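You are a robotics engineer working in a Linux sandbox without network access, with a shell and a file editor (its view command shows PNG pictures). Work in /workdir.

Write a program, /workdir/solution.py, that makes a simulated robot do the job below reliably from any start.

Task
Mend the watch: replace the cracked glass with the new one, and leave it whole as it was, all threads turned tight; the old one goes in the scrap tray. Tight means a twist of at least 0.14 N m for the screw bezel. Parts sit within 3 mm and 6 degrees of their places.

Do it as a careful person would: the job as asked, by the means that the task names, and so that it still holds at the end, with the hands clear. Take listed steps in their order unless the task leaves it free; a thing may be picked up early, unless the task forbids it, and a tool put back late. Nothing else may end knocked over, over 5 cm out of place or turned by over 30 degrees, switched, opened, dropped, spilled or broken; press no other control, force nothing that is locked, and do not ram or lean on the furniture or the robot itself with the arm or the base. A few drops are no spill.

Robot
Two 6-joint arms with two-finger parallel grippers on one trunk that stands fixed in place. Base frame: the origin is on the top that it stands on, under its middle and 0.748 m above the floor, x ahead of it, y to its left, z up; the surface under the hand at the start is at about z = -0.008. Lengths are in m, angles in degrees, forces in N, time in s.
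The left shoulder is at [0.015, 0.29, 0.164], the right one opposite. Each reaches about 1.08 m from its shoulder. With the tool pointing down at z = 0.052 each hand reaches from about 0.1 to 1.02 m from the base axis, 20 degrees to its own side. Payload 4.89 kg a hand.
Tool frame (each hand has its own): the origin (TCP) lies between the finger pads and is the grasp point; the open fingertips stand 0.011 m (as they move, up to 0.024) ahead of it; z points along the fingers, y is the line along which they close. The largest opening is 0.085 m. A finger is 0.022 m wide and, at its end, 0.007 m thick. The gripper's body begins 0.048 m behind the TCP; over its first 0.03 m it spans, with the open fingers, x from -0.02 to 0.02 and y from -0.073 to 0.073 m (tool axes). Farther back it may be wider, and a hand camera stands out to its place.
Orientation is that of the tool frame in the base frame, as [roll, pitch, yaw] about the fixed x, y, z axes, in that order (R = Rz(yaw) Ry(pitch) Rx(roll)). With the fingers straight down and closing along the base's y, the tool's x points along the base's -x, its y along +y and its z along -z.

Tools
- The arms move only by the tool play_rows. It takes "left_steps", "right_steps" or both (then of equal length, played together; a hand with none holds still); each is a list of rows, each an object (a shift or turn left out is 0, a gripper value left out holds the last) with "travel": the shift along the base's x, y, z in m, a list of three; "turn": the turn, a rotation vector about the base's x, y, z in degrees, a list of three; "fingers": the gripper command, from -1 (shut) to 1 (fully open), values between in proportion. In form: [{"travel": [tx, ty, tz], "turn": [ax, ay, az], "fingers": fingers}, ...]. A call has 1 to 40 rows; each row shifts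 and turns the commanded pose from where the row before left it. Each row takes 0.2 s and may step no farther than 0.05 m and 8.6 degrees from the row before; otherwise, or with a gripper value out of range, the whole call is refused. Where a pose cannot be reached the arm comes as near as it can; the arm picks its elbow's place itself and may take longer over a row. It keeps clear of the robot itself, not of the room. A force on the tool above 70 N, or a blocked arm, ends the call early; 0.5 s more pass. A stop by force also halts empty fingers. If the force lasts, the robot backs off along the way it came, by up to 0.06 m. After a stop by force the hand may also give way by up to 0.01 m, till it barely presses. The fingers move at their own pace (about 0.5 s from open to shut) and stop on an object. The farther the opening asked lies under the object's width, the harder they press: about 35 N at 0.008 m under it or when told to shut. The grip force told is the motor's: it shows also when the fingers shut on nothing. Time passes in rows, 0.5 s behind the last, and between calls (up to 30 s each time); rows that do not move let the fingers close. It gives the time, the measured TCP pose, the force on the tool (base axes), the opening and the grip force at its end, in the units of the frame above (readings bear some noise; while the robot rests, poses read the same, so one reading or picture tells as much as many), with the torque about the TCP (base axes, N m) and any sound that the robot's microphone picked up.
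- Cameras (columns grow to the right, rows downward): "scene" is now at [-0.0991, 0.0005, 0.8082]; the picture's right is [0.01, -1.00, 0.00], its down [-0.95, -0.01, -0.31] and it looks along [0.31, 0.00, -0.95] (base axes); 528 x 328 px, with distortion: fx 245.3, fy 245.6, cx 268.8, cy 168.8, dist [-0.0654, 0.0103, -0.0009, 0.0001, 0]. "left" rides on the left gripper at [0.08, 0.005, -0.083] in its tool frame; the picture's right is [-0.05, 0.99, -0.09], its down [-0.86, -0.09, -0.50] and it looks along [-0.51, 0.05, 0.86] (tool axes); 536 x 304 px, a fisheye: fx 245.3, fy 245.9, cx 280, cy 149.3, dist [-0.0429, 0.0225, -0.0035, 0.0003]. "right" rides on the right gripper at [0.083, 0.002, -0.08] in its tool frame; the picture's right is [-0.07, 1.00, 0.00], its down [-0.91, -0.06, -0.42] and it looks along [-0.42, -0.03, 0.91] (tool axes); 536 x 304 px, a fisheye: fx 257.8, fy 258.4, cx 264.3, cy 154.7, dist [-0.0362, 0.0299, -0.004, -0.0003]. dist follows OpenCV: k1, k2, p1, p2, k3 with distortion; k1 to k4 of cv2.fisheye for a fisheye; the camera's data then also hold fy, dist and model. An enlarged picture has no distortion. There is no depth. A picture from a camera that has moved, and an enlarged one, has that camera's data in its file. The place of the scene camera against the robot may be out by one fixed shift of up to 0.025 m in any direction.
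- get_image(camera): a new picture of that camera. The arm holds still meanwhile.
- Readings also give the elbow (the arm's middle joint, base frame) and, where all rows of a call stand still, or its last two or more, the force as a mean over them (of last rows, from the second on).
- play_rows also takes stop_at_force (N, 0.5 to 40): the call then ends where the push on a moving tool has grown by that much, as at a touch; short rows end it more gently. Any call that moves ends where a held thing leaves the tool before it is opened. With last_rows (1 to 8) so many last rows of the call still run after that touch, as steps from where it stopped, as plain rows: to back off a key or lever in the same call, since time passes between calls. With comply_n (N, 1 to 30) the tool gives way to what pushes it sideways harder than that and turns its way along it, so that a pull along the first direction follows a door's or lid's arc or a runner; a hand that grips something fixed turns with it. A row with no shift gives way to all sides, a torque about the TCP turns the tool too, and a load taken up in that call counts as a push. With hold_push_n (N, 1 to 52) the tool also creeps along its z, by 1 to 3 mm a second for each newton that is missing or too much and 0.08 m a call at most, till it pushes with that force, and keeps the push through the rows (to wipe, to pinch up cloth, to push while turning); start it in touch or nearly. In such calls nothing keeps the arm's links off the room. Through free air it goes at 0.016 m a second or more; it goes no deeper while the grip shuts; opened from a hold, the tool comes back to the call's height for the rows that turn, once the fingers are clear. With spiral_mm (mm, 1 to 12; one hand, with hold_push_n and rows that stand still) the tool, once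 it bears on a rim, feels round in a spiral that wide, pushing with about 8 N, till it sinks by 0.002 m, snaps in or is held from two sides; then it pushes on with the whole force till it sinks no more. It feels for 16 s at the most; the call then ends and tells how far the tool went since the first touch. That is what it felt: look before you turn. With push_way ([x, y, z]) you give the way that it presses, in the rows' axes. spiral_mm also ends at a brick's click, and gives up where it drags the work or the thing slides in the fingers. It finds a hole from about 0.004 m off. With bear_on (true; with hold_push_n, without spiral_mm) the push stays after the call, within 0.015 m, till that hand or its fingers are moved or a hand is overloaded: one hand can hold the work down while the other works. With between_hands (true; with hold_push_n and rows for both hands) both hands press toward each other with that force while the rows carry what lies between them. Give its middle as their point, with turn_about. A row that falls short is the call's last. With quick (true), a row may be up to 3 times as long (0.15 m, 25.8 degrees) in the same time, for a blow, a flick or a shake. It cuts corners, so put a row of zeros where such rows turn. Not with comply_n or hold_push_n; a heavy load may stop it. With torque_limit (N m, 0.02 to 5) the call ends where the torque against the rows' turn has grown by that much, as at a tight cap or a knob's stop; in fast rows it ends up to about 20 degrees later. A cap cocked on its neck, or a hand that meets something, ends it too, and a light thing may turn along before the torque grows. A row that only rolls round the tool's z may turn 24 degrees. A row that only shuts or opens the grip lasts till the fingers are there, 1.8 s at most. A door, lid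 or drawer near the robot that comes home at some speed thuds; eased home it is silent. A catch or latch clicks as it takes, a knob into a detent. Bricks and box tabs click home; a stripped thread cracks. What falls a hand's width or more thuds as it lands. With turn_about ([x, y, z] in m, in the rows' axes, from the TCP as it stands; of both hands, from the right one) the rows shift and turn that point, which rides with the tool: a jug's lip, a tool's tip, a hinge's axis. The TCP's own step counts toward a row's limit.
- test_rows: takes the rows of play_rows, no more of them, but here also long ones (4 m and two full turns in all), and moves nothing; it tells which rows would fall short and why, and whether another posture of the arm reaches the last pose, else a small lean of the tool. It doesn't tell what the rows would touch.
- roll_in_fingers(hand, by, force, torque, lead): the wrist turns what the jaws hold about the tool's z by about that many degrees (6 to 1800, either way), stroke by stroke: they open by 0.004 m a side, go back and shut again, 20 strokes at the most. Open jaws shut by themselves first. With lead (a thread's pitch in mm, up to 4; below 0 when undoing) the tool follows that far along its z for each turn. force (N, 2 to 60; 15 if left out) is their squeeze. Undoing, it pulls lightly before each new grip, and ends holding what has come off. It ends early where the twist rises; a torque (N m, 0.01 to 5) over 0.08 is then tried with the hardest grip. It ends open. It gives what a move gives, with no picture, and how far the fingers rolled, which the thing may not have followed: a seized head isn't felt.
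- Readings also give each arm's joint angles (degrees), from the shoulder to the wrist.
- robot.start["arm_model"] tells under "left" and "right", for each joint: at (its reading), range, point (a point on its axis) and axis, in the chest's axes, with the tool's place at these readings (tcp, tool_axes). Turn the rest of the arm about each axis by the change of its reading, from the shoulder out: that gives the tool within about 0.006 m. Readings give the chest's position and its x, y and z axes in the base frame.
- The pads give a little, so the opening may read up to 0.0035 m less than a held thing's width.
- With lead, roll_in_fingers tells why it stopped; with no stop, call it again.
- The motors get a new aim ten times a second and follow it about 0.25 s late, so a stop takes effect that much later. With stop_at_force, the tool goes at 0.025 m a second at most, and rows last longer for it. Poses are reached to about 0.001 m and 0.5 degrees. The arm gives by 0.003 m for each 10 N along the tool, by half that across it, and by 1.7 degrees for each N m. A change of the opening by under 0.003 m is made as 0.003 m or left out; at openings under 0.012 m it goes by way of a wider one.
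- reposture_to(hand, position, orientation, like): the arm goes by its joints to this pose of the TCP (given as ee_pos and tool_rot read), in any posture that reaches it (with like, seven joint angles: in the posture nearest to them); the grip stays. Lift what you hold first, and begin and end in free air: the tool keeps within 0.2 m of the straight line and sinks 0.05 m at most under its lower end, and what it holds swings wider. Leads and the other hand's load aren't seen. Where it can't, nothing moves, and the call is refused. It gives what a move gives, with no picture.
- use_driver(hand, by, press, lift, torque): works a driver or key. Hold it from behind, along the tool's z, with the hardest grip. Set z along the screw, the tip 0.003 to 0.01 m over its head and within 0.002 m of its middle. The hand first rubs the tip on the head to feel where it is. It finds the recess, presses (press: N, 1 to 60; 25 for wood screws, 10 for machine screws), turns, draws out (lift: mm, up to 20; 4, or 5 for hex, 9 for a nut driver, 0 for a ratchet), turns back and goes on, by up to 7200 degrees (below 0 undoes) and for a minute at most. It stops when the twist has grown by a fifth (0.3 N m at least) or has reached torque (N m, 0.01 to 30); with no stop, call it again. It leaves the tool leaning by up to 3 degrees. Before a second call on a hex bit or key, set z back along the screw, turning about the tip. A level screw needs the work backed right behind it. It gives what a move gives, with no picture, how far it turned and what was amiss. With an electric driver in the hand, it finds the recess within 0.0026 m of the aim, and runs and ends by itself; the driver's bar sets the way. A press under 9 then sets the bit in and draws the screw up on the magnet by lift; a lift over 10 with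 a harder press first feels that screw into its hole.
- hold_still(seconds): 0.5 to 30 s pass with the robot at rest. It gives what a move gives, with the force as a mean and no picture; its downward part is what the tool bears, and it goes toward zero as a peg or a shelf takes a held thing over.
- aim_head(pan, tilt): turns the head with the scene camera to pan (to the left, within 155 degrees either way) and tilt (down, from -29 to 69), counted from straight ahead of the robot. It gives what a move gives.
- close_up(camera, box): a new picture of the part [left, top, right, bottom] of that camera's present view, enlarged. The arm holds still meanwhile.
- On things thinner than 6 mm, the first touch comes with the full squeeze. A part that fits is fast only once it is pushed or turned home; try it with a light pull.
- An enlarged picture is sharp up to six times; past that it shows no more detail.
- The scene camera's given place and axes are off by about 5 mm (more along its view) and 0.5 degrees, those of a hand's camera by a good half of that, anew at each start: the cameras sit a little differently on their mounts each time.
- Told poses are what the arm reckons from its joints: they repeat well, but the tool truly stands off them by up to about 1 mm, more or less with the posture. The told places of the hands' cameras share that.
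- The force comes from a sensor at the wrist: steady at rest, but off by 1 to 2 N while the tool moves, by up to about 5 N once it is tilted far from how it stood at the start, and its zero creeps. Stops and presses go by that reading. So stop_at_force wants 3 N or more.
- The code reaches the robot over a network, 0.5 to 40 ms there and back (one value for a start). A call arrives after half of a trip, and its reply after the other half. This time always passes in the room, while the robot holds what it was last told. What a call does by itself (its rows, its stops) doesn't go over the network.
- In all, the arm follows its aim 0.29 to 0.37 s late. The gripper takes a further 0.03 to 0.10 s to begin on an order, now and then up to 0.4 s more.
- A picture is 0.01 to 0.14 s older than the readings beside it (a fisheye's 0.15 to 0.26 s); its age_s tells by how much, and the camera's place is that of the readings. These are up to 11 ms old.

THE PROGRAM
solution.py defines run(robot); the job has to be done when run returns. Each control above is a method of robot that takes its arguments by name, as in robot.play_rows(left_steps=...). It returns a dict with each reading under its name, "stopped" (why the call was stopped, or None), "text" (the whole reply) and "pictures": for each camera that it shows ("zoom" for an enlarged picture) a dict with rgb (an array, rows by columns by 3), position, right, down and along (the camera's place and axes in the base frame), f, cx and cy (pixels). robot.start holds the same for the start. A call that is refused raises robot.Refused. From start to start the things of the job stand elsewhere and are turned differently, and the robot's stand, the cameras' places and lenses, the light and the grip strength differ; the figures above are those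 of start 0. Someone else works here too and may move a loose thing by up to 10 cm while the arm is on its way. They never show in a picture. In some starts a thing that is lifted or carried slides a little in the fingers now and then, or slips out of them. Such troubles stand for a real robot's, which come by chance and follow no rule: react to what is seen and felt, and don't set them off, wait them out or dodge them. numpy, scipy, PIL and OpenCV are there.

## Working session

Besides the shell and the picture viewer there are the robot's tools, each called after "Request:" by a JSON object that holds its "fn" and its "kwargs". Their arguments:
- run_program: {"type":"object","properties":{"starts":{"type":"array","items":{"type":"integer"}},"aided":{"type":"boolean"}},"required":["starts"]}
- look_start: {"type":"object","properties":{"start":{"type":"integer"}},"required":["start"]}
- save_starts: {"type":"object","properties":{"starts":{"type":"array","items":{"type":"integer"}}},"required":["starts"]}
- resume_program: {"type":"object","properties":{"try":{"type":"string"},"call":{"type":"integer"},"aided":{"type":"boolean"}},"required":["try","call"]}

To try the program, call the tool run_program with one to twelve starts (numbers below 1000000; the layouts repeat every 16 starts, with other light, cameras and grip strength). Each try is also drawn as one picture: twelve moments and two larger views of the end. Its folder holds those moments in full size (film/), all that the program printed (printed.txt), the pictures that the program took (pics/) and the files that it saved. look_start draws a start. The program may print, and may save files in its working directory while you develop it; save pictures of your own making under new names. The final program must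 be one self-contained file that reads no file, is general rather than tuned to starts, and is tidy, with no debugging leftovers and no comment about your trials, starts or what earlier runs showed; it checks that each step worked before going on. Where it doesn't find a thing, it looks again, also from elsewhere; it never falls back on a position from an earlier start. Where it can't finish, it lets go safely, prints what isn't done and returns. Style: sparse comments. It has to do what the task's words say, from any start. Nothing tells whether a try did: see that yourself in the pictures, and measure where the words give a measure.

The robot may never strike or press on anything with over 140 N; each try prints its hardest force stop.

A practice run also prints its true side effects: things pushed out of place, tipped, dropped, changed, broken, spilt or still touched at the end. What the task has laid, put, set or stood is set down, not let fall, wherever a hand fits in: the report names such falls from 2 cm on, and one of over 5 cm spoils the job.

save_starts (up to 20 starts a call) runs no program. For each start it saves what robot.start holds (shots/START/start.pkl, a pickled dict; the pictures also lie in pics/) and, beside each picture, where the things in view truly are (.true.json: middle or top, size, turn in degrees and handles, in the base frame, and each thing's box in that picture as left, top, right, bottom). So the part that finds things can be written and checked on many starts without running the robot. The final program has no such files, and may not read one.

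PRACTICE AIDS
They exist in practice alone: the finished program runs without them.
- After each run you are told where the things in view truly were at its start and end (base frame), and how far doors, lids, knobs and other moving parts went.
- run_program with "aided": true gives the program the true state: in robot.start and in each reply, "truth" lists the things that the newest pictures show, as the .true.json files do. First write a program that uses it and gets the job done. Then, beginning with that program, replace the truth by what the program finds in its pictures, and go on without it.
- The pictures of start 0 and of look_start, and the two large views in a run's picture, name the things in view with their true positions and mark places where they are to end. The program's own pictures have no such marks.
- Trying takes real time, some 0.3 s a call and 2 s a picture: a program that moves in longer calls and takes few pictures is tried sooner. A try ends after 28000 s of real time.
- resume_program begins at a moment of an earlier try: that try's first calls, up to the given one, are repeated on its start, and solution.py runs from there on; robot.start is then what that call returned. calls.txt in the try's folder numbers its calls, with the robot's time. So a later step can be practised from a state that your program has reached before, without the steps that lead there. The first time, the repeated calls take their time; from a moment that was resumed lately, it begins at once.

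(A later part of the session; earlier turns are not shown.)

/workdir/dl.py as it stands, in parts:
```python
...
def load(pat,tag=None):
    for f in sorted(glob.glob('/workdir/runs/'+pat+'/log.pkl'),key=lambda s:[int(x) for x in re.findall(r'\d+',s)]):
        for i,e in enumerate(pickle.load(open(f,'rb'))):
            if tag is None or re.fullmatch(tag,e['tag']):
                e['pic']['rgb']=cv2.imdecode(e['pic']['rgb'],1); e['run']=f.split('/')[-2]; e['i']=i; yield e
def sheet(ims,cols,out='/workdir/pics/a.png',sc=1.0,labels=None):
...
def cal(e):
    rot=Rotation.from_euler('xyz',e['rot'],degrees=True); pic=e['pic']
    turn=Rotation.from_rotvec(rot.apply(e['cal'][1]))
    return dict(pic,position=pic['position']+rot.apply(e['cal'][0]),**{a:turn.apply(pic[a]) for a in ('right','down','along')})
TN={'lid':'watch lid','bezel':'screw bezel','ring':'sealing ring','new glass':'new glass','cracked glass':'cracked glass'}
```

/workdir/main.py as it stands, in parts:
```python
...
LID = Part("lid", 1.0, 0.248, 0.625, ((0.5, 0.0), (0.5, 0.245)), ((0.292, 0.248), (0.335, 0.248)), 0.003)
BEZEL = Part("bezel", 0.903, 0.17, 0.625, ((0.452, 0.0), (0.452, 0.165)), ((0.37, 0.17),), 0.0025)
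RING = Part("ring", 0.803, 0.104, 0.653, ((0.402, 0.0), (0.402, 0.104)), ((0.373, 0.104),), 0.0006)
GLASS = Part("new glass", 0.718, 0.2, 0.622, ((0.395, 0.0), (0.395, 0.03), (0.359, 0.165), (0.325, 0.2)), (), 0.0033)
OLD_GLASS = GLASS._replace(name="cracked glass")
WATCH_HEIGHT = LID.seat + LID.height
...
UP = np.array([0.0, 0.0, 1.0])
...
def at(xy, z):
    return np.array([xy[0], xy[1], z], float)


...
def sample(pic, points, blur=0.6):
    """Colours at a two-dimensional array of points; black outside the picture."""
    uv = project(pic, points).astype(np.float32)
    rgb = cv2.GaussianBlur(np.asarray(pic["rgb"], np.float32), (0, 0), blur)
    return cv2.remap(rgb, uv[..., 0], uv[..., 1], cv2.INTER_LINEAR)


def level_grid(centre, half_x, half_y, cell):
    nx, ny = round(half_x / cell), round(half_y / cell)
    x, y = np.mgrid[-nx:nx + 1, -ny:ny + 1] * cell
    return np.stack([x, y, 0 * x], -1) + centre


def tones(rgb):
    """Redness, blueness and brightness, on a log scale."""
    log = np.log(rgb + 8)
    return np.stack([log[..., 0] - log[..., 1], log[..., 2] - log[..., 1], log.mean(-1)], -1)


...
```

```bash
cd /workdir && sed -n 420,900p main.py
```

```text
    def seat(self, part):
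        return self.top - (WATCH_HEIGHT - part.seat) * self.size

    def hang(self, part):
        """How far the foot of the held part lies under the TCP."""
        return tip_length(part.width * self.size) + part.bite

    def span(self, part):
        return 2 * part.outline[0][0] * self.size + 0.014

    def route(self, hand, xy, yaw, z):
        """Poses that lead up, across and down to the place, or None if it is out of reach."""
        start, end = max(hand.aim[2], min(z, self.hover)), max(z, min(hand.aim[2], self.hover))
        rise = [(at(hand.aim, start), hand.yaw)] * int(start > hand.aim[2] + 0.001)
        sink = [(at(xy, z), yaw)] * int(z < end - 0.001)
        for detour in ([], [(at((0.2, (hand.aim[1] + xy[1]) / 4), min(start, end)), yaw)]):
            way = rise + detour + [(at(xy, end), yaw)] + sink
            if hand.reaches(way):
                return way
        return None

    def travel(self, xy, yaw, z, step=0.035):
        way = self.route(self.hand, xy, yaw, z)
        if way is None:
            raise Stuck(f"{at(xy, z).round(3)} is out of reach")
        for pose in way:
            self.hand.go(*pose, step)

    def choose_yaw(self, xy, cost):
        hand = self.hand
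        yaws = sorted(hand.side * np.arange(-30, 286, 15), key=lambda yaw: cost(yaw) + 2e-5 * abs(yaw - hand.yaw * bool(hand.held)))
        return next((yaw for yaw in yaws if self.route(hand, xy, yaw, self.bench_z + 0.018)), None)

    def change_hands(self):
        self.travel((0.22, 0), 0, 0.28)
        self.hand.withdraw()
        self.hand, self.spare = self.spare, self.hand
        self.hand.enter()

    def touch(self, xy, expected, margin, opening=0.04):
        """Height at which the fingertips meet something, or -inf."""
        hand, tip = self.hand, tip_length(opening)
        hand.fingers(opening)
        self.travel(xy, 0, expected + margin + tip)
        z = hand.pos[2] - tip if hand.feel_down(expected - margin + tip) else -np.inf
        hand.to_height(self.hover)
        return z

    # finding things

    def survey(self, find, name, height=0.0):
        """Look over the bench, from one place after another, until find gives something."""
        hand, views = self.hand, []
        for xy, z, yaw in self.LOOKOUTS:
            z = self.hover if hand.held else z
            if not self.route(hand, xy, hand.side * yaw, z):
                continue
            self.travel(xy, hand.side * yaw, z)
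            if not hand.held:
                hand.fingers(0.02)
            pic = hand.look()
            views.append(Bench(pic, self.bench_z))
            self.room = Room(views)
            found = find(Bench(pic, self.bench_z + height) if height else views[-1])
            if found is not None:
                return found
        raise Stuck(f"cannot find {name}")

    def find_watch(self):
        for hand in (self.hand, self.spare):
            hand.to_height(0.38, 0.045)
        for hand in sorted((self.hand, self.spare), key=lambda h: -h.side * h.aim[1]):
            hand.withdraw()
        self.hand.enter()
        self.watch = self.survey(Bench.watch, "the watch")
        if self.watch[1] < 0:
            self.change_hands()

    def measure_watch(self):
        """Fit the watch's place and size, and the camera's mounting, to several views and a touch."""
        hand = self.hand
        guess, views = at(self.watch, self.bench_z + 0.05), []
        for ahead, height, yaw in ((0.02, 0.11, 0), (0, 0.05, 0), (0, 0.05, 85), (0.03, 0.07, 170), (0.03, 0.12, 120),
                                   (0.02, 0.08, 50), (0.04, 0.06, 20), (0.03, 0.09, -25), (0.05, 0.1, 70)):
            pose = guess[:2] + [ahead, 0], hand.side * yaw, guess[2] + height
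            if len(views) < 5 and self.route(hand, *pose):
                self.travel(*pose)
                pic = hand.look(guess, 0.04 if views else 0.06)
                ring = fit_enamel(pic, guess, 0.025)
                if ring:
                    views.append((pic["position"], hand.rot, *ring))
                    guess = np.mean([view[2] for view in views], 0)
        if len(views) < 3:
            raise Stuck("cannot make out the lid")

        def misfit(v, top):
            errors = [v[4:7] / 0.004, v[7:] / 0.004, [0 if top is None else (v[2] - top) / 0.0002]]
            for eye, rot, centre, radius in views:
                ray = Rotation.from_rotvec(rot.apply(v[7:])).apply(centre - eye)
                eye = eye + rot.apply(v[4:7])
                scale = (v[2] - eye[2]) / ray[2]
                errors += [(eye + scale * ray - v[:3])[:2] / 0.00015, [(scale * radius - v[3]) / 0.0001]]
            return np.concatenate(errors)

        v = least_squares(misfit, np.r_[guess, 0.018, np.zeros(6)], x_scale=1e-3, args=(None,)).x
        self.top = v[2]
        top = self.touch(v[:2], v[2], 0.016)
        if not np.isfinite(top):
            raise Stuck("cannot feel the lid")
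        v = least_squares(misfit, v, x_scale=1e-3, args=(top,)).x
        self.watch, self.top, self.size = v[:2], top, v[3] / ENAMEL_RADIUS
        hand.camera_shift, hand.camera_turn = v[4:7], v[7:]
        self.bench_z = top - WATCH_HEIGHT * self.size
        felt = self.touch(self.free_spot(LID), self.bench_z, 0.008)
        if abs(felt - self.bench_z) < 0.003:
            self.bench_z = felt

    def free_spot(self, part, yaws=(0,)):
        """A clear place near the watch where the part can be set down and taken up again."""
        def find(_):
            room = self.room
            spots = room.points[::4, ::4].reshape(-1, 2)
            clear = np.min([room.lookup(room.low, spots[:, None]) - self.span(part) / 2]
                           + [room.for_hand(spots, yaw, self.span(part) + 0.004, self.watch) for yaw in yaws], 0)
            merit = np.minimum(clear, 0.022) - 0.06 * np.linalg.norm(spots - self.watch, axis=1) - 0.04 * np.linalg.norm(spots - [0.22, 0], axis=1)
            merit[clear < 0.004] = -np.inf
            for _ in range(25):
                spot = spots[merit.argmax()]
                if np.isfinite(merit.max()) and all(self.route(self.hand, spot, yaw, self.bench_z + 0.018) for yaw in yaws):
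                    return spot
                merit[np.linalg.norm(spots - spot, axis=1) < 0.03] = -np.inf
            return None

        return self.survey(find, f"a free place for the {part.name}")

    def locate(self, part):
        self.places[part] = self.survey(lambda view: view.part(part, self.size), f"the {part.name}")

    def askew(self, part):
        """Whether the held part is off its place between the fingers."""
        hand = self.hand
        foot = hand.pos - self.hang(part) * UP
        seen, score = fit_part(hand.look(foot + 0.005 * UP, 0.04), part, self.size, foot, 0.01)
        note("in hand", part.name, (1e3 * (seen - foot)).round(1), round(float(score), 2))
        return score < 0.35 or np.linalg.norm(seen - foot) > 0.0023

    # handling

    def straddle(self, part, xy, yaw, foot):
        z = foot + self.hang(part)
        self.hand.fingers(self.span(part))
        self.travel(xy, yaw, z + 0.018)
        return not self.hand.feel_down(z)

    def grasp(self, part, xy, yaw, foot):
        hand = self.hand
        if self.straddle(part, xy, yaw, foot) and hand.grip(part.width * self.size, 0.01 if part in (LID, BEZEL) else 0.006):
            return True
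        hand.fingers(self.span(part))
        hand.to_height(self.hover)
        return False

    def pick(self, part):
        """Take a part up from the bench, wherever it lies by now."""
        hand = self.hand
        for _ in range(5):
            if part not in self.places:
                self.locate(part)
            xy = self.places.pop(part)
            yaw = self.choose_yaw(xy, lambda yaw: -min(self.room.for_hand(xy, yaw, self.span(part), self.watch), 0.008))
            if yaw is None:
                raise Stuck(f"the {part.name} is out of reach")
            hand.fingers(FULLY_OPEN)
            self.travel(xy, yaw, self.hover)
            foot, score = fit_part(hand.look(at(xy, self.bench_z), 0.05), part, self.size, at(xy, self.bench_z), 0.012)
            note("on bench", part.name, foot.round(4), round(float(score), 2))
            if score > 0.35 and self.grasp(part, foot, yaw, self.bench_z):
                return foot[:2]
        raise Stuck(f"cannot pick up the {part.name}")

    def carry(self, part, xy, yaw=None):
        hand = self.hand
        hurdle = self.seat(GLASS) + (0.06 if part in (GLASS, OLD_GLASS) else GLASS.height) * self.size
        z = hurdle + 0.007 + self.hang(part)
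        hand.to_height(z, 0.008)
        yaw = self.choose_yaw(xy, lambda yaw: 0) if yaw is None else yaw
        self.travel(xy, hand.yaw if yaw is None else yaw, z, 0.025)

    def lower(self, part, floor):
        """Sink until the held part bears. Gives how far over the floor its foot is then."""
        hand, z = self.hand, floor + self.hang(part)
        if hand.aim[2] < z + 0.022 or not hand.follow([(at(hand.aim, z + 0.02), hand.yaw)], 0.003, stop_at_force=4):
            hand.feel_down(z - 0.008, 3.5)
        return hand.pos[2] - z

    def let_go(self, gap=0.012):
        self.hand.release(gap)
        self.hand.to_height(self.hover)

    def park(self, part, spot):
        self.carry(part, spot, self.choose_yaw(spot, lambda yaw: -min(self.room.for_hand(spot, yaw, self.span(part), self.watch), 0.006)))
        note("parked", part.name, round(1e3 * self.lower(part, self.bench_z), 1))
        self.let_go()
        self.places[part] = spot

    # taking apart

    def take_off(self, part, loosen, put_away):
        on_watch = True
        for _ in range(5):
            try:
                loosen() if on_watch else self.pick(part)
                put_away()
                return
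            except Slipped:
                note("SLIPPED", part.name)
                self.hand.to_height(self.hover)
                on_watch = np.linalg.norm(self.hand.pos[:2] - self.watch) < 0.008
        raise Stuck(f"the {part.name} keeps slipping")

    def pull_lid(self):
        hand = self.hand
        if not self.grasp(LID, self.watch, 0, self.seat(LID)):
            raise Stuck("cannot grip the lid")
        hand.follow([(hand.aim + 0.016 * UP, hand.yaw)], 0.001)

    def turn_bezel(self, until, **options):
        """Turn the bezel, gripping it anew for each spell, until the robot gives this reason to stop."""
        hand = self.hand
        for _ in range(8):
            if not self.grasp(BEZEL, self.watch, hand.yaw, self.seat(BEZEL)):
                raise Slipped
            stopped = hand.call("roll_in_fingers", hand=hand.name, **options)["stopped"]
            hand.sync()
            if until in str(stopped):
                return
            hand.held = None
        raise Stuck("the bezel turns without end")

    def unscrew_bezel(self):
        self.turn_bezel("come off", by=-720, force=30, lead=-1.0)
        self.hand.to_height(self.hand.aim[2] + 0.007, 0.002)

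    def lift_ring(self):
        """A ring pushed against the glass clings to it, so lift only while the cracks stay put."""
        hand = self.hand
        face = at(self.watch, self.seat(GLASS) + GLASS.height * self.size)
        for aside in (0, -0.8, 0.8, -0.3, 0.4, -1.2, 1.2) * 4:
            if not self.straddle(RING, self.watch + [0, aside / 1000], 0, self.seat(RING)):
                raise Slipped
            low, before = hand.aim, hand.look(face, 0.035)
            if not hand.grip(RING.width * self.size, 0.006):
                raise Slipped
            hand.follow([(low + 0.0015 * UP, 0), (low + 0.0015 * UP, 10)], 0.001)
            for lift in (0.007, 0.017):
                hand.go(low + lift * UP, step=0.0015)
                shift = crack_shift(before, hand.look(face, 0.035), face)
                note("shift", round(1e3 * shift, 1))
                if shift > 0.0017:
                    hand.feel_down(low[2] + 0.001)
                    hand.release()
                    break
            else:
                return
        raise Stuck("the ring does not come off the glass")

    def lift_glass(self):
        if not self.grasp(OLD_GLASS, self.watch, 0, self.seat(GLASS)):
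            raise Stuck("cannot grip the cracked glass")
        self.hand.to_height(self.hand.aim[2] + 0.006, 0.001)

    def remove_lid(self):
        spot = self.free_spot(LID)
        self.take_off(LID, self.pull_lid, lambda: self.park(LID, spot))

    def remove_bezel(self):
        spot = self.free_spot(BEZEL, (0, self.hand.side * 270))
        self.levels[GLASS], self.levels[BEZEL] = self.gauge(GLASS), self.gauge(BEZEL)
        self.take_off(BEZEL, self.unscrew_bezel, lambda: self.park(BEZEL, spot))

    def remove_ring(self):
        spot = self.free_spot(RING)
        self.take_off(RING, self.lift_ring, lambda: self.park(RING, spot))

    def scrap_glass(self):
        self.tray = self.survey(Bench.tray, "the tray", TRAY_RIM)
        self.take_off(OLD_GLASS, self.lift_glass, self.put_in_tray)

    def put_in_tray(self):
        hand = self.hand
        xy, lengthwise, extent = self.tray
        for _ in range(6):
            self.carry(OLD_GLASS, xy, self.choose_yaw(xy, lambda yaw: 1e-4 * max(abs((yaw - lengthwise + 90) % 180 - 90), 20)))
            middle, lengthwise, seen = Bench(hand.look(), self.bench_z + TRAY_RIM).tray() or self.survey(Bench.tray, "the tray", TRAY_RIM)
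            xy = middle - hand.rot.apply([(extent - seen) / 2, 0, 0])[:2]  # the fingers hide the near rim
            note("tray", xy.round(4), round(seen, 3), round(extent, 3))
            if np.linalg.norm(xy - hand.pos[:2]) < 0.007 and self.lower(OLD_GLASS, self.bench_z) < 0.012:
                self.let_go(0.007)
                return
        raise Stuck("cannot get the cracked glass into the tray")

    # putting together

    def gauge(self, part):
        """How far the top of a part on the watch lies over its due height, by touch."""
        due = self.seat(part) + part.height * self.size
        level = self.touch(self.watch, due, 0.008, {GLASS: 0.3, BEZEL: 0.79, LID: 0.7}[part] * self.size) - due
        note("gauge", part.name, round(1e3 * level, 1))
        return level - self.levels.get(part, 0)

    def put_on(self, part, finish):
        for _ in range(6):
            try:
                spot = self.pick(part)
                self.carry(part, self.watch)
                if self.askew(part) or not self.settle(part):
                    self.park(part, spot)
                    continue
                if finish():
                    return
                raise Stuck(f"the {part.name} is not seated")
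            except Slipped:
                note("SLIPPED", part.name)
                self.hand.to_height(self.hover)
        raise Stuck(f"cannot seat the {part.name}")

    def settle(self, part):
        """Let the chamfers guide the held part down; tells whether it got to its seat."""
        rest = self.lower(part, self.seat(part))
        if rest > 0.011:
            return False
        low = self.hand.press(10) - self.hang(part) - self.seat(part)
        note("settle", part.name, round(1e3 * rest, 1), round(1e3 * low, 1))
        return low < {BEZEL: 0.004, LID: 0.002}.get(part, 0.001)

    def leave_glass(self):
        self.let_go()
        return abs(self.gauge(GLASS)) < 0.0008

    def leave_ring(self):
        self.let_go()
        self.hand.look(at(self.watch, self.seat(RING)), 0.04)
        return True

    def tighten_bezel(self):
        self.hand.release()
        self.turn_bezel("rose to the torque", by=540, force=20, lead=1.0, torque=TIGHT)
        self.let_go()
        return abs(self.gauge(BEZEL)) < 0.0008

    def click_lid(self):
        hand = self.hand
        self.let_go()
        for force in (20, 35, 50):
            hand.fingers(0.7 * self.size)
            self.travel(self.watch, 0, self.top + 0.032)
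            hand.feel_down(self.top + 0.018)
            hand.press(force)
            hand.to_height(self.hover)
            level = self.gauge(LID)
            note("snaps", force, hand.snaps)
            if abs(level) < (0.0008 if hand.snaps else 0.0003):
                return True
        return False

    def fit_glass(self):
        self.put_on(GLASS, self.leave_glass)

    def fit_ring(self):
        self.put_on(RING, self.leave_ring)

    def fit_bezel(self):
        self.put_on(BEZEL, self.tighten_bezel)

    def fit_lid(self):
        self.hand.snaps = 0
        self.put_on(LID, self.click_lid)


def run(robot):
    job = Repair(robot)
    for step in (job.find_watch, job.measure_watch, job.remove_lid, job.remove_bezel, job.remove_ring, job.scrap_glass,
                 job.fit_glass, job.fit_ring, job.fit_bezel, job.fit_lid):
        step()
    job.travel((0.22, 0), 0, 0.28)
    print("done")
```

```bash
cd /workdir && cat devtail.py && cat mk.py && cat ed.py && cat dl.py && cat exp.py
```

```text
# ======== development wrapper
import pickle, sys, traceback
class _Proxy:
    def __init__(s, r):
        s._r = r; s.start = r.start; s.Refused = r.Refused; s.log = []; s.truth = {}; s.st = dict(r.start); s.n = 0; s.f = open('trace.txt', 'w'); s.job = None; s.last = {}
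    def __getattr__(s, name):
        fn = getattr(s._r, name)
        def call(**k):
            fr = sys._getframe(1); stack = []; part = None
            while fr:
                if isinstance(fr.f_locals.get('self'), Repair):
                    stack.append(fr.f_code.co_name); s.job = fr.f_locals['self']
                    if part is None and isinstance(fr.f_locals.get('part'), Part): part = fr.f_locals['part'].name
                fr = fr.f_back
            tag = '/'.join(stack[::-1])
            r = fn(**k); s.n += 1
            s.st.update({a: b for a, b in r.items() if a != 'pictures'})
            for t in r.get('truth') or []: s.truth[t['name']] = t
            h = k.get('hand') or ('left' if 'left_steps' in k else 'right' if 'right_steps' in k else s.job.hand.name)
            j = s.job
            for c, p in (r.get('pictures') or {}).items():
                q = dict(p); q['rgb'] = cv2.imencode('.png', p['rgb'])[1]
                H = j.hand
                s.log.append(dict(tag=tag + ':' + c, part=part, n=s.n, pic=q, truth=dict(s.truth), hand=h, pos=np.array(s.st[h + '_ee_pos']), rot=s.st[h + '_tool_rot'], op=s.st[h + '_opening'],
                                  cal=(H.camera_shift, H.camera_turn), size=j.size, top=j.top, bench=j.bench_z, watch=j.watch))
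            if name == 'test_rows':
                if 'every row is in reach' not in r['text']: print(s.n, tag, 'TEST', r['text'][:160].replace('\n', ' '), file=s.f)
                return r
            known = ('clock', 'left_', 'right_', 'chest', 'head', 'truth')
            extra = [l[:220] for l in r['text'].split('\n') if l and not l.startswith(known) and 'joints allow' not in l and 'as much as was asked' not in l]
            if name in ('get_image', 'close_up'):
                print(s.n, tag, name, file=s.f)
            elif name != 'hold_still' or extra:
                print(s.n, tag, name[:4], {a: b for a, b in k.items() if 'steps' not in a and a != 'hand'} or '', 't%.0f' % s.st['clock'], h[0], (np.array(s.st[h + '_ee_pos']) * 1e3).round(1).tolist(), s.st[h + '_tool_rot'], 'F', s.st[h + '_force'], 'Tz', s.st[h + '_ft_torque'][2],
                      'op', round(s.st[h + '_opening'] * 1e3, 1), s.st[h + '_finger_force'], 'STOP' if r['stopped'] else '', extra or '', file=s.f)
            for nm in ('watch lid', 'screw bezel', 'sealing ring', 'cracked glass', 'new glass', 'scrap tray', 'leaflet'):
                t = s.truth.get(nm)
                if t:
                    v = ([round(x * 1e3) for x in t.get('centre', t.get('top'))], t.get('tilt'))
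                    if v != s.last.get(nm): print('        >', nm, *v, t['yaw'], file=s.f)
                    s.last[nm] = v
            s.f.flush()
            return r
        return call
_P = []
def note(*a):
    print('    ##', *a, file=_P[0].f)
    if str(a[0]).isupper(): print(*a)
_run = run
def run(robot):
    p = _Proxy(robot); _P.append(p)
    try:
        (globals().get('_experiment') or _run)(p)
    except Exception:
        print(traceback.format_exc()[-220:]); print(traceback.format_exc(), file=p.f)
    finally:
        pickle.dump(p.log, open('log.pkl', 'wb'))
        j = p.job
        print('watch', j.watch, 'top', j.top, 'bench', j.bench_z, 'size', j.size, file=p.f); p.f.close()
"""python mk.py RUN  -> solution.py = main + devtail + job state of RUN + exp.py"""
import sys,pickle,numpy as np
L=pickle.load(open(f'/workdir/runs/{sys.argv[1]}/log.pkl','rb')); e=L[-1]
head=f'''

def _job(p):
    j = Repair(p); p.job = j
    if j.hand.name != {e['hand']!r}: j.hand, j.spare = j.spare, j.hand
    j.watch = np.array({e['watch'].tolist()}); j.top = {float(e['top'])}; j.bench_z = {float(e['bench'])}; j.size = {float(e['size'])}
    j.hand.camera_shift = np.array({e['cal'][0].tolist()}); j.hand.camera_turn = np.array({e['cal'][1].tolist()})
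    return j
'''
open('/workdir/solution.py','w').write(open('/workdir/main.py').read()+open('/workdir/devtail.py').read()+head+open('/workdir/exp.py').read())
class Ed:
    def __init__(s,f='/workdir/main.py'): s.f=f; s.s=open(f).read()
    def between(s,a,b,new):
        assert s.s.count(a)==1,(a,s.s.count(a))
        i=s.s.index(a); j=s.s.index(b,i) if b else len(s.s); s.s=s.s[:i]+new+s.s[j:]
    def sub(s,a,b):
        assert s.s.count(a)==1,(a,s.s.count(a)); s.s=s.s.replace(a,b)
    def save(s): compile(s.s,s.f,'exec'); open(s.f,'w').write(s.s)
import pickle,glob,cv2,numpy as np,re
def load(pat,tag=None):
    for f in sorted(glob.glob('/workdir/runs/'+pat+'/log.pkl'),key=lambda s:[int(x) for x in re.findall(r'\d+',s)]):
        for i,e in enumerate(pickle.load(open(f,'rb'))):
            if tag is None or re.fullmatch(tag,e['tag']):
                e['pic']['rgb']=cv2.imdecode(e['pic']['rgb'],1); e['run']=f.split('/')[-2]; e['i']=i; yield e
def sheet(ims,cols,out='/workdir/pics/a.png',sc=1.0,labels=None):
    ims=[cv2.cvtColor(i,cv2.COLOR_GRAY2RGB) if i.ndim==2 else i for i in ims]
    ims=[cv2.resize(i,None,fx=sc,fy=sc,interpolation=cv2.INTER_AREA) for i in ims]
    H=max(i.shape[0] for i in ims);W=max(i.shape[1] for i in ims)
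    m=np.zeros((H*((len(ims)+cols-1)//cols),W*cols,3),np.uint8)
    for j,i in enumerate(ims):
        if labels: cv2.putText(i,str(labels[j]),(2,12),0,0.42,(0,0,0),3); cv2.putText(i,str(labels[j]),(2,12),0,0.42,(255,255,0),1)
        m[j//cols*H:j//cols*H+i.shape[0],j%cols*W:j%cols*W+i.shape[1]]=i
    cv2.imwrite(out,m[...,::-1])
from scipy.spatial.transform import Rotation
def cal(e):
    rot=Rotation.from_euler('xyz',e['rot'],degrees=True); pic=e['pic']
    turn=Rotation.from_rotvec(rot.apply(e['cal'][1]))
    return dict(pic,position=pic['position']+rot.apply(e['cal'][0]),**{a:turn.apply(pic[a]) for a in ('right','down','along')})
TN={'lid':'watch lid','bezel':'screw bezel','ring':'sealing ring','new glass':'new glass','cracked glass':'cracked glass'}
def _views(self, tag):
    h = self.hand; w = self.watch
    for k, (xy, z, yaw) in enumerate((((0.22,0),0.28,0), (w+[0.03,0],0.17,0), ((0.2,w[1]+0.1*h.side),0.15,40), ((0.2,w[1]-0.13*h.side),0.15,-20), (w+[0.06,0],0.17,170))):
        if not self.route(h, xy, h.side*yaw, z): note('noview', k); continue
        self.travel(xy, h.side*yaw, z)
        if k == 0: h.fingers(0.02); h.look(); _P[0].log[-1]['tag'] = tag+'w'
        h.look(at(w, self.bench_z+0.02), 0.14); _P[0].log[-1]['tag'] = tag+str(k)
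def _experiment(p):
    j = Repair(p); j.find_watch(); j.measure_watch(); h = j.hand
    rng = np.random.default_rng(int(j.watch[0]*1e7)); a0 = rng.uniform(0, 6.28)
    _views(j, 'v0_')
    for k, (part, get) in enumerate(((LID, j.pull_lid), (BEZEL, j.unscrew_bezel), (RING, j.lift_ring), (OLD_GLASS, j.lift_glass), (GLASS, lambda: j.pick(GLASS)))):
        j.travel(j.watch, 0, j.hover)
        get(); j.carry(part, j.watch)
        a = a0 + k*2.513; u = np.array([np.cos(a), np.sin(a), 0]); d = rng.uniform(0.012, 0.06)
        if h.reaches([(h.aim+u*(d+0.02), h.yaw)]):
            f = 2*(h.opening+0.008)/FULLY_OPEN-1; h.held = None
            h.go(h.aim+u*(d-0.012))
            h.play([{'travel': (u*0.015).tolist()}, {'travel': (u*0.015).tolist(), 'fingers': f}]); h.sync()
        else:
            h.go(h.aim+u*0.012); h.release()
        h.to_height(j.hover+0.02)
        _views(j, 'v%d_' % (k+1))
        t = p.truth[{'lid':'watch lid','bezel':'screw bezel','ring':'sealing ring'}.get(part.name, part.name)]
        print(part.name[:3], round(d*1e3), ((np.array(t['centre'])-at(j.watch,j.bench_z))*1e3).round().astype(int), t['tilt'], end='; ')
```

```bash
cd /workdir && for d in runs/041_*; do echo $d; grep "## shift" $d/trace.txt | awk '{printf "%s ", $3}'; echo; cat $d/printed.txt | head -c 600; echo; done
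```

```text
runs/041_start10
0.3 0.0 
lid 27 [84 -4  8] 180; bez 15 [ 1  2 62] 0; rin 20 [ 0 -1 41] 0; cra 51 [ 0 -1 42] 0; new 47 [  40 -100    6] 0; 
runs/041_start11

lid 23 [ -1 -34  33] 47; nscrew_bezel
    self.turn_bezel("come off", by=-720, force=30, lead=-1.0)
    ~~~~~~~~~~~~~~~^^^^^^^^^^^^^^^^^^^^^^^^^^^^^^^^^^^^^^^^^^
  File "solution.py", line 652, in turn_bezel
    raise Slipped
<run_path>.Slipped


runs/041_start12
1.0 1.2 
lid 51 [-82  31   7] 180; bez 19 [ 50 -18  20] 44; rin 51 [-62   4  11] 157; cra 15 [ 33 -60  11] 16; new 46 [18 34 28] 43; 
runs/041_start13

lid 17 [ 16 -32  34] 46; nscrew_bezel
    self.turn_bezel("come off", by=-720, force=30, lead=-1.0)
    ~~~~~~~~~~~~~~~^^^^^^^^^^^^^^^^^^^^^^^^^^^^^^^^^^^^^^^^^^
  File "solution.py", line 652, in turn_bezel
    raise Slipped
<run_path>.Slipped


runs/041_start14

lid 14 [ 3 20 48] 33; nscrew_bezel
    self.turn_bezel("come off", by=-720, force=30, lead=-1.0)
    ~~~~~~~~~~~~~~~^^^^^^^^^^^^^^^^^^^^^^^^^^^^^^^^^^^^^^^^^^
  File "solution.py", line 652, in turn_bezel
    raise Slipped
<run_path>.Slipped


runs/041_start15

lid 25 [ -5 -65  17] 155; bez 42 [ 3 39 29] 46; 
    ~~~~~~~~~~~~~~~~~~~~~~~~~~~~~~~~~~~~~~^^^
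  File "solution.py", line 881, in _experiment
    get(); j.carry(part, j.watch)
    ~~~^^
  File "solution.py", line 670, in lift_ring
    raise Slipped
<run_path>.Slipped


runs/041_start2
0.3 0.3 
lid 21 [ 52 -35  18] 154; bez 59 [-3 65 14] 22; rin 56 [-26 -46  15] 34; cra 21 [35 35 21] 55; new 45 [-91  20   6] 180; 
runs/041_start3

lid 40 [-7 38 34] 45; nscrew_bezel
    self.turn_bezel("come off", by=-720, force=30, lead=-1.0)
    ~~~~~~~~~~~~~~~^^^^^^^^^^^^^^^^^^^^^^^^^^^^^^^^^^^^^^^^^^
  File "solution.py", line 652, in turn_bezel
    raise Slipped
<run_path>.Slipped


runs/041_start5

lid 20 [ 7 34 34] 47; nscrew_bezel
    self.turn_bezel("come off", by=-720, force=30, lead=-1.0)
    ~~~~~~~~~~~~~~~^^^^^^^^^^^^^^^^^^^^^^^^^^^^^^^^^^^^^^^^^^
  File "solution.py", line 652, in turn_bezel
    raise Slipped
<run_path>.Slipped


runs/041_start8
0.8 0.5 
lid 33 [-127   -9    8] 180; bez 51 [ 17 -35  63] 0; rin 34 [ 0  0 42] 0; cra 12 [ 0  0 44] 0; new 43 [   1 -145    6] 0; 
```

View /workdir/start0/pics/000_scene.png

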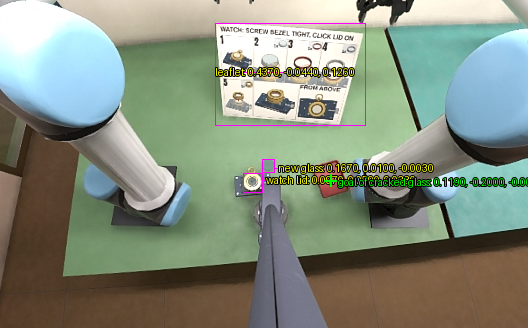

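```bash
cd /workdir && cat > t8.py <<'E'
from dl import *
import sys
es=[e for e in load(sys.argv[1],sys.argv[2])]
print(len(es), es[0]['pic']['rgb'].shape)
sheet([e['pic']['rgb'].copy() for e in es],int(sys.argv[3]),sc=float(sys.argv[4]),labels=[e['run'][4:]+' '+e['tag'][-25:] for e in es])
E
python t8.py 041_start2 'v[0-5]_[0-4]' 5 0.4
```

```text
30 (536, 536, 3)
```

View /workdir/pics/a.png

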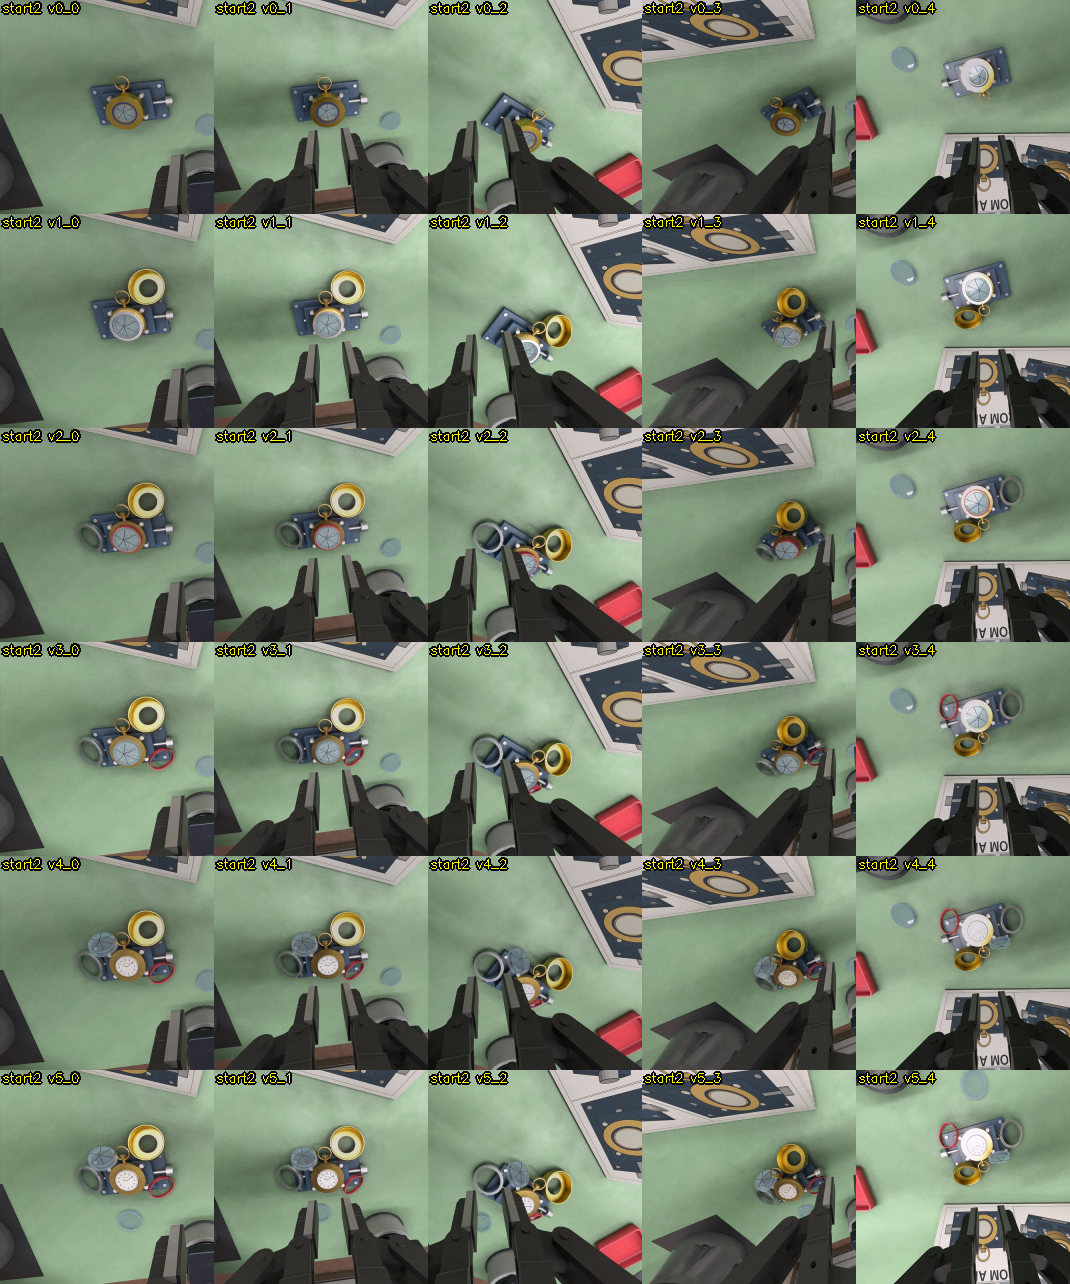

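```bash
cd /workdir && cat > t9.py <<'E'
from dl import *
import sys
from main import *
ims=[];lb=[]
for run in sys.argv[1:]:
    D={e['tag']:e for e in load(run,r'v\d_\d')}
    for v in '014':
        for k in range(1,6):
            a,b=D.get(f'v{k-1}_{v}'),D.get(f'v{k}_{v}')
            if not b: continue
            A,B=[tones(cv2.GaussianBlur(e['pic']['rgb'].astype(np.float32),(0,0),1.5)) for e in (a,b)]
            d=B-A; d-=np.median(d.reshape(-1,3),0)
            m=np.linalg.norm(d*[1,1,0.4],axis=-1)
            ims.append(np.clip(m*1000,0,255).astype(np.uint8)[90:420,100:470]); lb.append(f'{run[4:]} {k} {v}')
sheet(ims,5,sc=0.6,labels=lb)
E
python t9.py 041_start2 041_start12
```

```text
(no output)
```

View /workdir/pics/a.png

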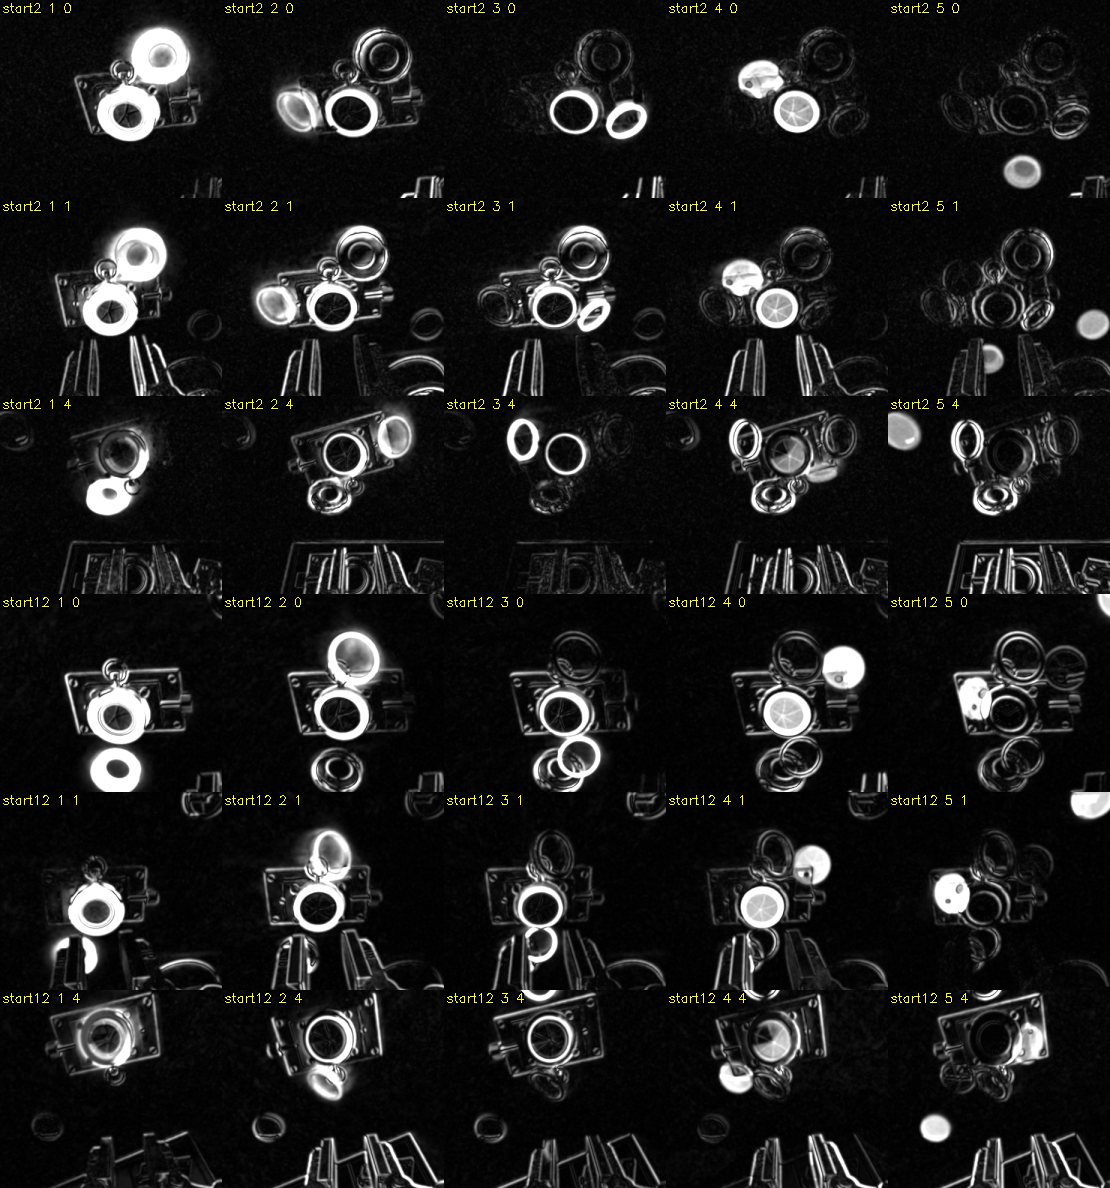

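```bash
cd /workdir && ls shots | tr '\n' ' ' && cat > t10.py <<'E'
from dl import *
import os
ims=[];lb=[]
for s in range(16):
    f=f'shots/{s}/start.pkl'
    if os.path.exists(f):
        ims.append(np.array(pickle.load(open(f,'rb'))['pictures']['scene']['rgb'])[:270].copy()); lb.append(s)
sheet(ims,4,sc=0.62,labels=lb)
E
python t10.py
```

```text
0 1 10 11 12 13 14 15 16 17 2 22 27 29 3 32 33 4 43 45 48 5 6 7 8 9 
```

View /workdir/pics/a.png

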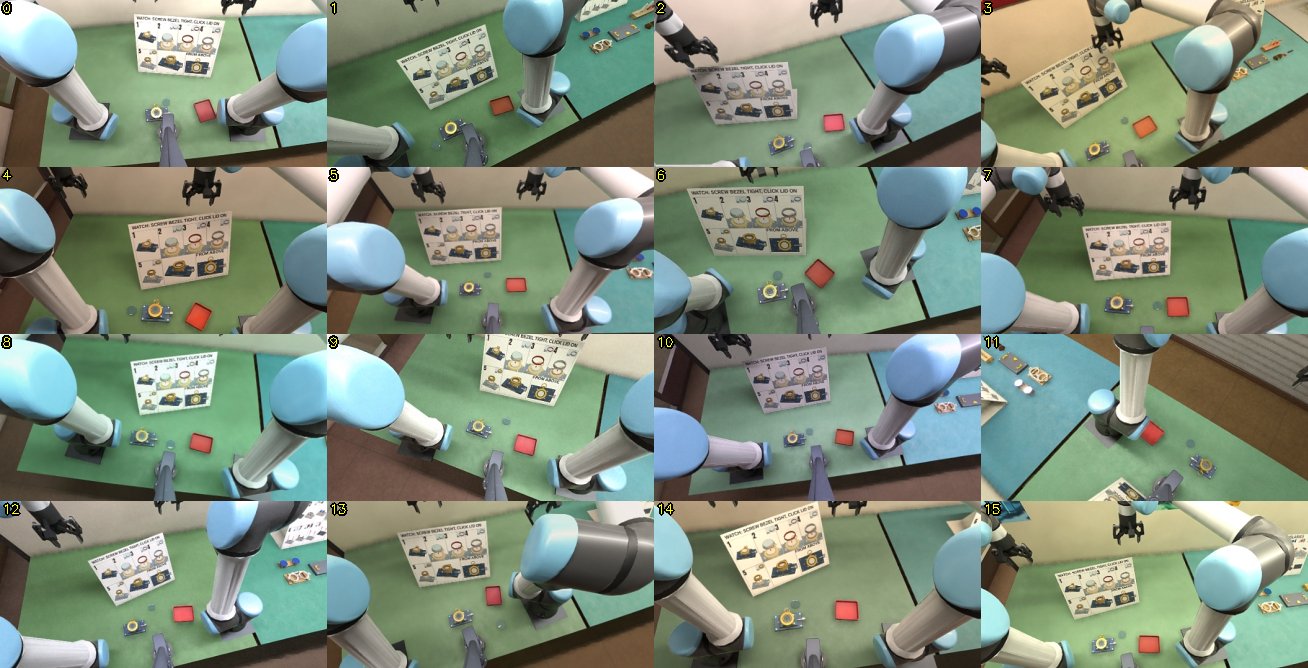

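```bash
cd /workdir && cat > fall.py <<'E'
from main import *
from scipy.optimize import differential_evolution
HOLE={'lid':0.29,'bezel':0.375,'ring':0.365,'new glass':-1,'cracked glass':-1}

def novelty(before, after, points):
    old, new = (tones(sample(pic, points, 1.0)) * np.float32([1, 1, 0.4]) for pic in (before, after))
    seen = ndimage.binary_erosion(np.minimum(old, new)[..., 2] > 0.4 * np.log(9), iterations=2)
    new -= np.median((new - old)[seen], 0)
    kernel = cv2.getStructuringElement(cv2.MORPH_CROSS, (3, 3))
    change = np.linalg.norm(new - np.clip(new, cv2.erode(old, kernel), cv2.dilate(old, kernel)), axis=-1)
    off_mat = np.linalg.norm((new - np.median(new[seen], 0))[..., :2], axis=-1)
    return seen * (2 * np.clip(np.minimum(change / 0.05 - 0.5, off_mat / 0.04 - 1), 0, 1) - 1)

def cover(part, size, centre, axis, eye, rays):
    rel, half = eye - centre, part.height * size / 2
    slope, level = rays @ axis + 1e-9, rel @ axis
    a, b, c = 1 - slope ** 2, rays @ rel - slope * level, rel @ rel - level ** 2
    ends = (-half * np.sign(slope) - level) / slope, (half * np.sign(slope) - level) / slope
    nearest, first, last = (np.sqrt(np.abs(a * t * t + 2 * b * t + c)) for t in (np.clip(-b / (a + 1e-9), *ends), *ends))
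    depth = np.minimum(part.width * size / 2 - nearest, np.maximum(first, last) - HOLE[part.name] * size)
    return np.clip(depth / 0.002 + 0.6, 0, 1)

def find_fallen(pairs, part, size, middle, bench, ghost, dbg=None):
    cell = 0.001
    points = level_grid(at(middle, bench + 0.02), 0.17, 0.25, cell)
    views = []
    for before, after in pairs:
        eye = after["position"]
        rays = (points - eye) / np.linalg.norm(points - eye, axis=-1, keepdims=True)
        new = novelty(before, after, points)
        if ghost is not None:
            new *= 1 - ndimage.maximum_filter(cover(part, size, ghost, UP, eye, rays), 5)
        views.append((eye, rays, new))
    spots = np.concatenate([points[::4, ::4].reshape(-1, 3) + dz * UP for dz in np.arange(-0.015, 0.04, 0.008)])
    def cells(eye, xyz):
        return ((eye + (xyz - eye) * (eye[2] - points[0, 0, 2]) / (eye[2] - xyz[..., 2:]) - points[0, 0]) / cell)[..., :2]
    merit = sum(np.sqrt(ndimage.map_coordinates(cv2.GaussianBlur(np.maximum(new, 0), (0, 0), 18), cells(eye, spots).T, order=1)) for eye, _, new in views)
    found = []
    for _ in range(2):
        spot = spots[merit.argmax()]
        merit[np.linalg.norm((spots - spot)[:, :2], axis=1) < 0.04] = 0
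        crops = []
        for eye, rays, new in views:
            i, j = cells(eye, spot).astype(int)
            window = np.s_[max(i - 56, 0):i + 56:2, max(j - 56, 0):j + 56:2]
            crops.append((eye, rays[window].reshape(-1, 3), new[window].ravel()))
        def pose(v):
            return spot + v[:3], Rotation.from_rotvec([*v[3:], 0]).apply(UP)
        def cost(v):
            return -sum(cover(part, size, *pose(v), eye, rays) @ new for eye, rays, new in crops)
        fit = differential_evolution(cost, [(-0.022, 0.022)] * 2 + [(bench - spot[2], bench + 0.065 - spot[2])] + [(-1.7, 1.7)] * 2, popsize=14, maxiter=45, seed=0, polish=False, tol=0.002)
        area = sum(cover(part, size, *pose(fit.x), eye, rays).sum() for eye, rays, _ in crops)
        found.append((-fit.fun, -fit.fun / max(area, 1), *pose(fit.x)))
    best = max(found, key=lambda f: f[0])
    if dbg is not None:
        for eye, rays, new in views:
            c = cover(part, size, best[2], best[3], eye, rays)
            im = np.stack([c * 200, (new + 1) * 127, (new + 1) * 127], -1).astype(np.uint8)
            dbg.append(im[60:-60, 130:-130][::-1, ::-1].copy())
    return best
E
cat > t11.py <<'E'
from dl import *
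from fall import *
import time,sys
from multiprocessing import Pool
def one(run):
    out=[];ims=[];lb=[]
    D={e['tag']:e for e in load(run,r'v\d_\d')}
    for k,part in enumerate((LID,BEZEL,RING,OLD_GLASS,GLASS),1):
        if f'v{k}_0' not in D: continue
        e=D[f'v{k}_4'] if f'v{k}_4' in D else D[f'v{k}_0']
        pairs=[(cal(D[f'v{k-1}_{v}']),cal(D[f'v{k}_{v}'])) for v in '014' if f'v{k}_{v}' in D and f'v{k-1}_{v}' in D]
        ghost=at(e['watch'],e['top']-(WATCH_HEIGHT-part.seat-part.height/2)*e['size']) if k<5 else None
        t0=time.time(); d=[]
        raw,sc,c,ax=find_fallen(pairs,part,e['size'],e['watch'],e['bench'],ghost,d)
        t=e['truth'][TN[part.name]]
        out.append(f"{run[4:]} {part.name} raw {raw:.0f} sc {sc:.2f} err {((c-t['centre'])*1e3).round()} tilt {np.degrees(np.arccos(abs(ax[2]))):.0f} / {t['tilt']} {time.time()-t0:.1f}s")
        ims+= [d[0],d[-1]]; lb+=[run[9:]+part.name,'']
    return out,ims,lb
if __name__=='__main__':
    cv2.setNumThreads(1)
    R=Pool(4).map(one,[f.split('/')[-1] for f in sorted(glob.glob('runs/041_*'))])
    for o,_,_ in R: print('\n'.join(o))
    sheet(sum([r[1] for r in R],[]),8,sc=0.7,labels=sum([r[2] for r in R],[]))
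E
nproc; OMP_NUM_THREADS=1 OPENBLAS_NUM_THREADS=1 python t11.py
```

```text
2
start10 lid raw 1572 sc 0.98 err [-1. -0.  0.] tilt 26 / 180 2.8s
start10 bezel raw 390 sc 0.45 err [-95.   8. -59.] tilt 1 / 0 3.5s
start10 ring raw 334 sc 0.76 err [-69. -31. -37.] tilt 4 / 0 3.0s
start10 cracked glass raw 856 sc 0.84 err [ 73.  -4. -23.] tilt 43 / 0 2.6s
start10 new glass raw 895 sc 0.80 err [-133.  110.    2.] tilt 7 / 0 3.0s
start11 lid raw 1045 sc 0.72 err [ 2. -3. -3.] tilt 52 / 47 3.5s
start12 lid raw 648 sc 0.43 err [ 0.  0. -0.] tilt 43 / 180 2.8s
start12 bezel raw 747 sc 0.93 err [-0. -1.  0.] tilt 45 / 44 3.0s
start12 ring raw 326 sc 0.80 err [ 1. -0.  4.] tilt 23 / 157 2.9s
start12 cracked glass raw 823 sc 0.85 err [-1.  2.  1.] tilt 8 / 16 2.5s
start12 new glass raw 845 sc 0.88 err [-1. -1. -1.] tilt 42 / 43 3.0s
start13 lid raw 1174 sc 0.70 err [ 2. -1.  1.] tilt 52 / 46 2.7s
start14 lid raw 1351 sc 0.56 err [ 1.  2. -3.] tilt 29 / 33 1.9s
start15 lid raw 1598 sc 0.96 err [1. 1. 2.] tilt 18 / 155 2.7s
start15 bezel raw 709 sc 0.84 err [ 2.  2. -4.] tilt 56 / 46 2.9s
start2 lid raw 1532 sc 0.95 err [0. 0. 6.] tilt 39 / 154 2.7s
start2 bezel raw 400 sc 0.73 err [  1. -12.  -9.] tilt 69 / 22 3.1s
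start2 ring raw 464 sc 0.99 err [ 0. -1.  2.] tilt 36 / 34 3.3s
start2 cracked glass raw 791 sc 0.86 err [-2.  0. -2.] tilt 55 / 55 2.1s
start2 new glass raw 778 sc 0.75 err [ 0. -1.  2.] tilt 4 / 180 1.3s
start3 lid raw 1035 sc 0.71 err [ 1.  3. -3.] tilt 48 / 45 3.2s
start5 lid raw 987 sc 0.67 err [-0.  2. -1.] tilt 51 / 47 3.1s
start8 lid raw 954 sc 0.47 err [-1.  2. -3.] tilt 4 / 180 1.8s
start8 bezel raw 690 sc 0.89 err [ 81.  17. -57.] tilt 3 / 0 1.5s
start8 ring raw 475 sc 0.97 err [ -8.  89. -36.] tilt 4 / 0 1.5s
start8 cracked glass raw 691 sc 0.54 err [-82. -42. -33.] tilt 6 / 0 1.4s
start8 new glass raw 1162 sc 0.99 err [ 74. 172.   5.] tilt 7 / 0 1.3s
```

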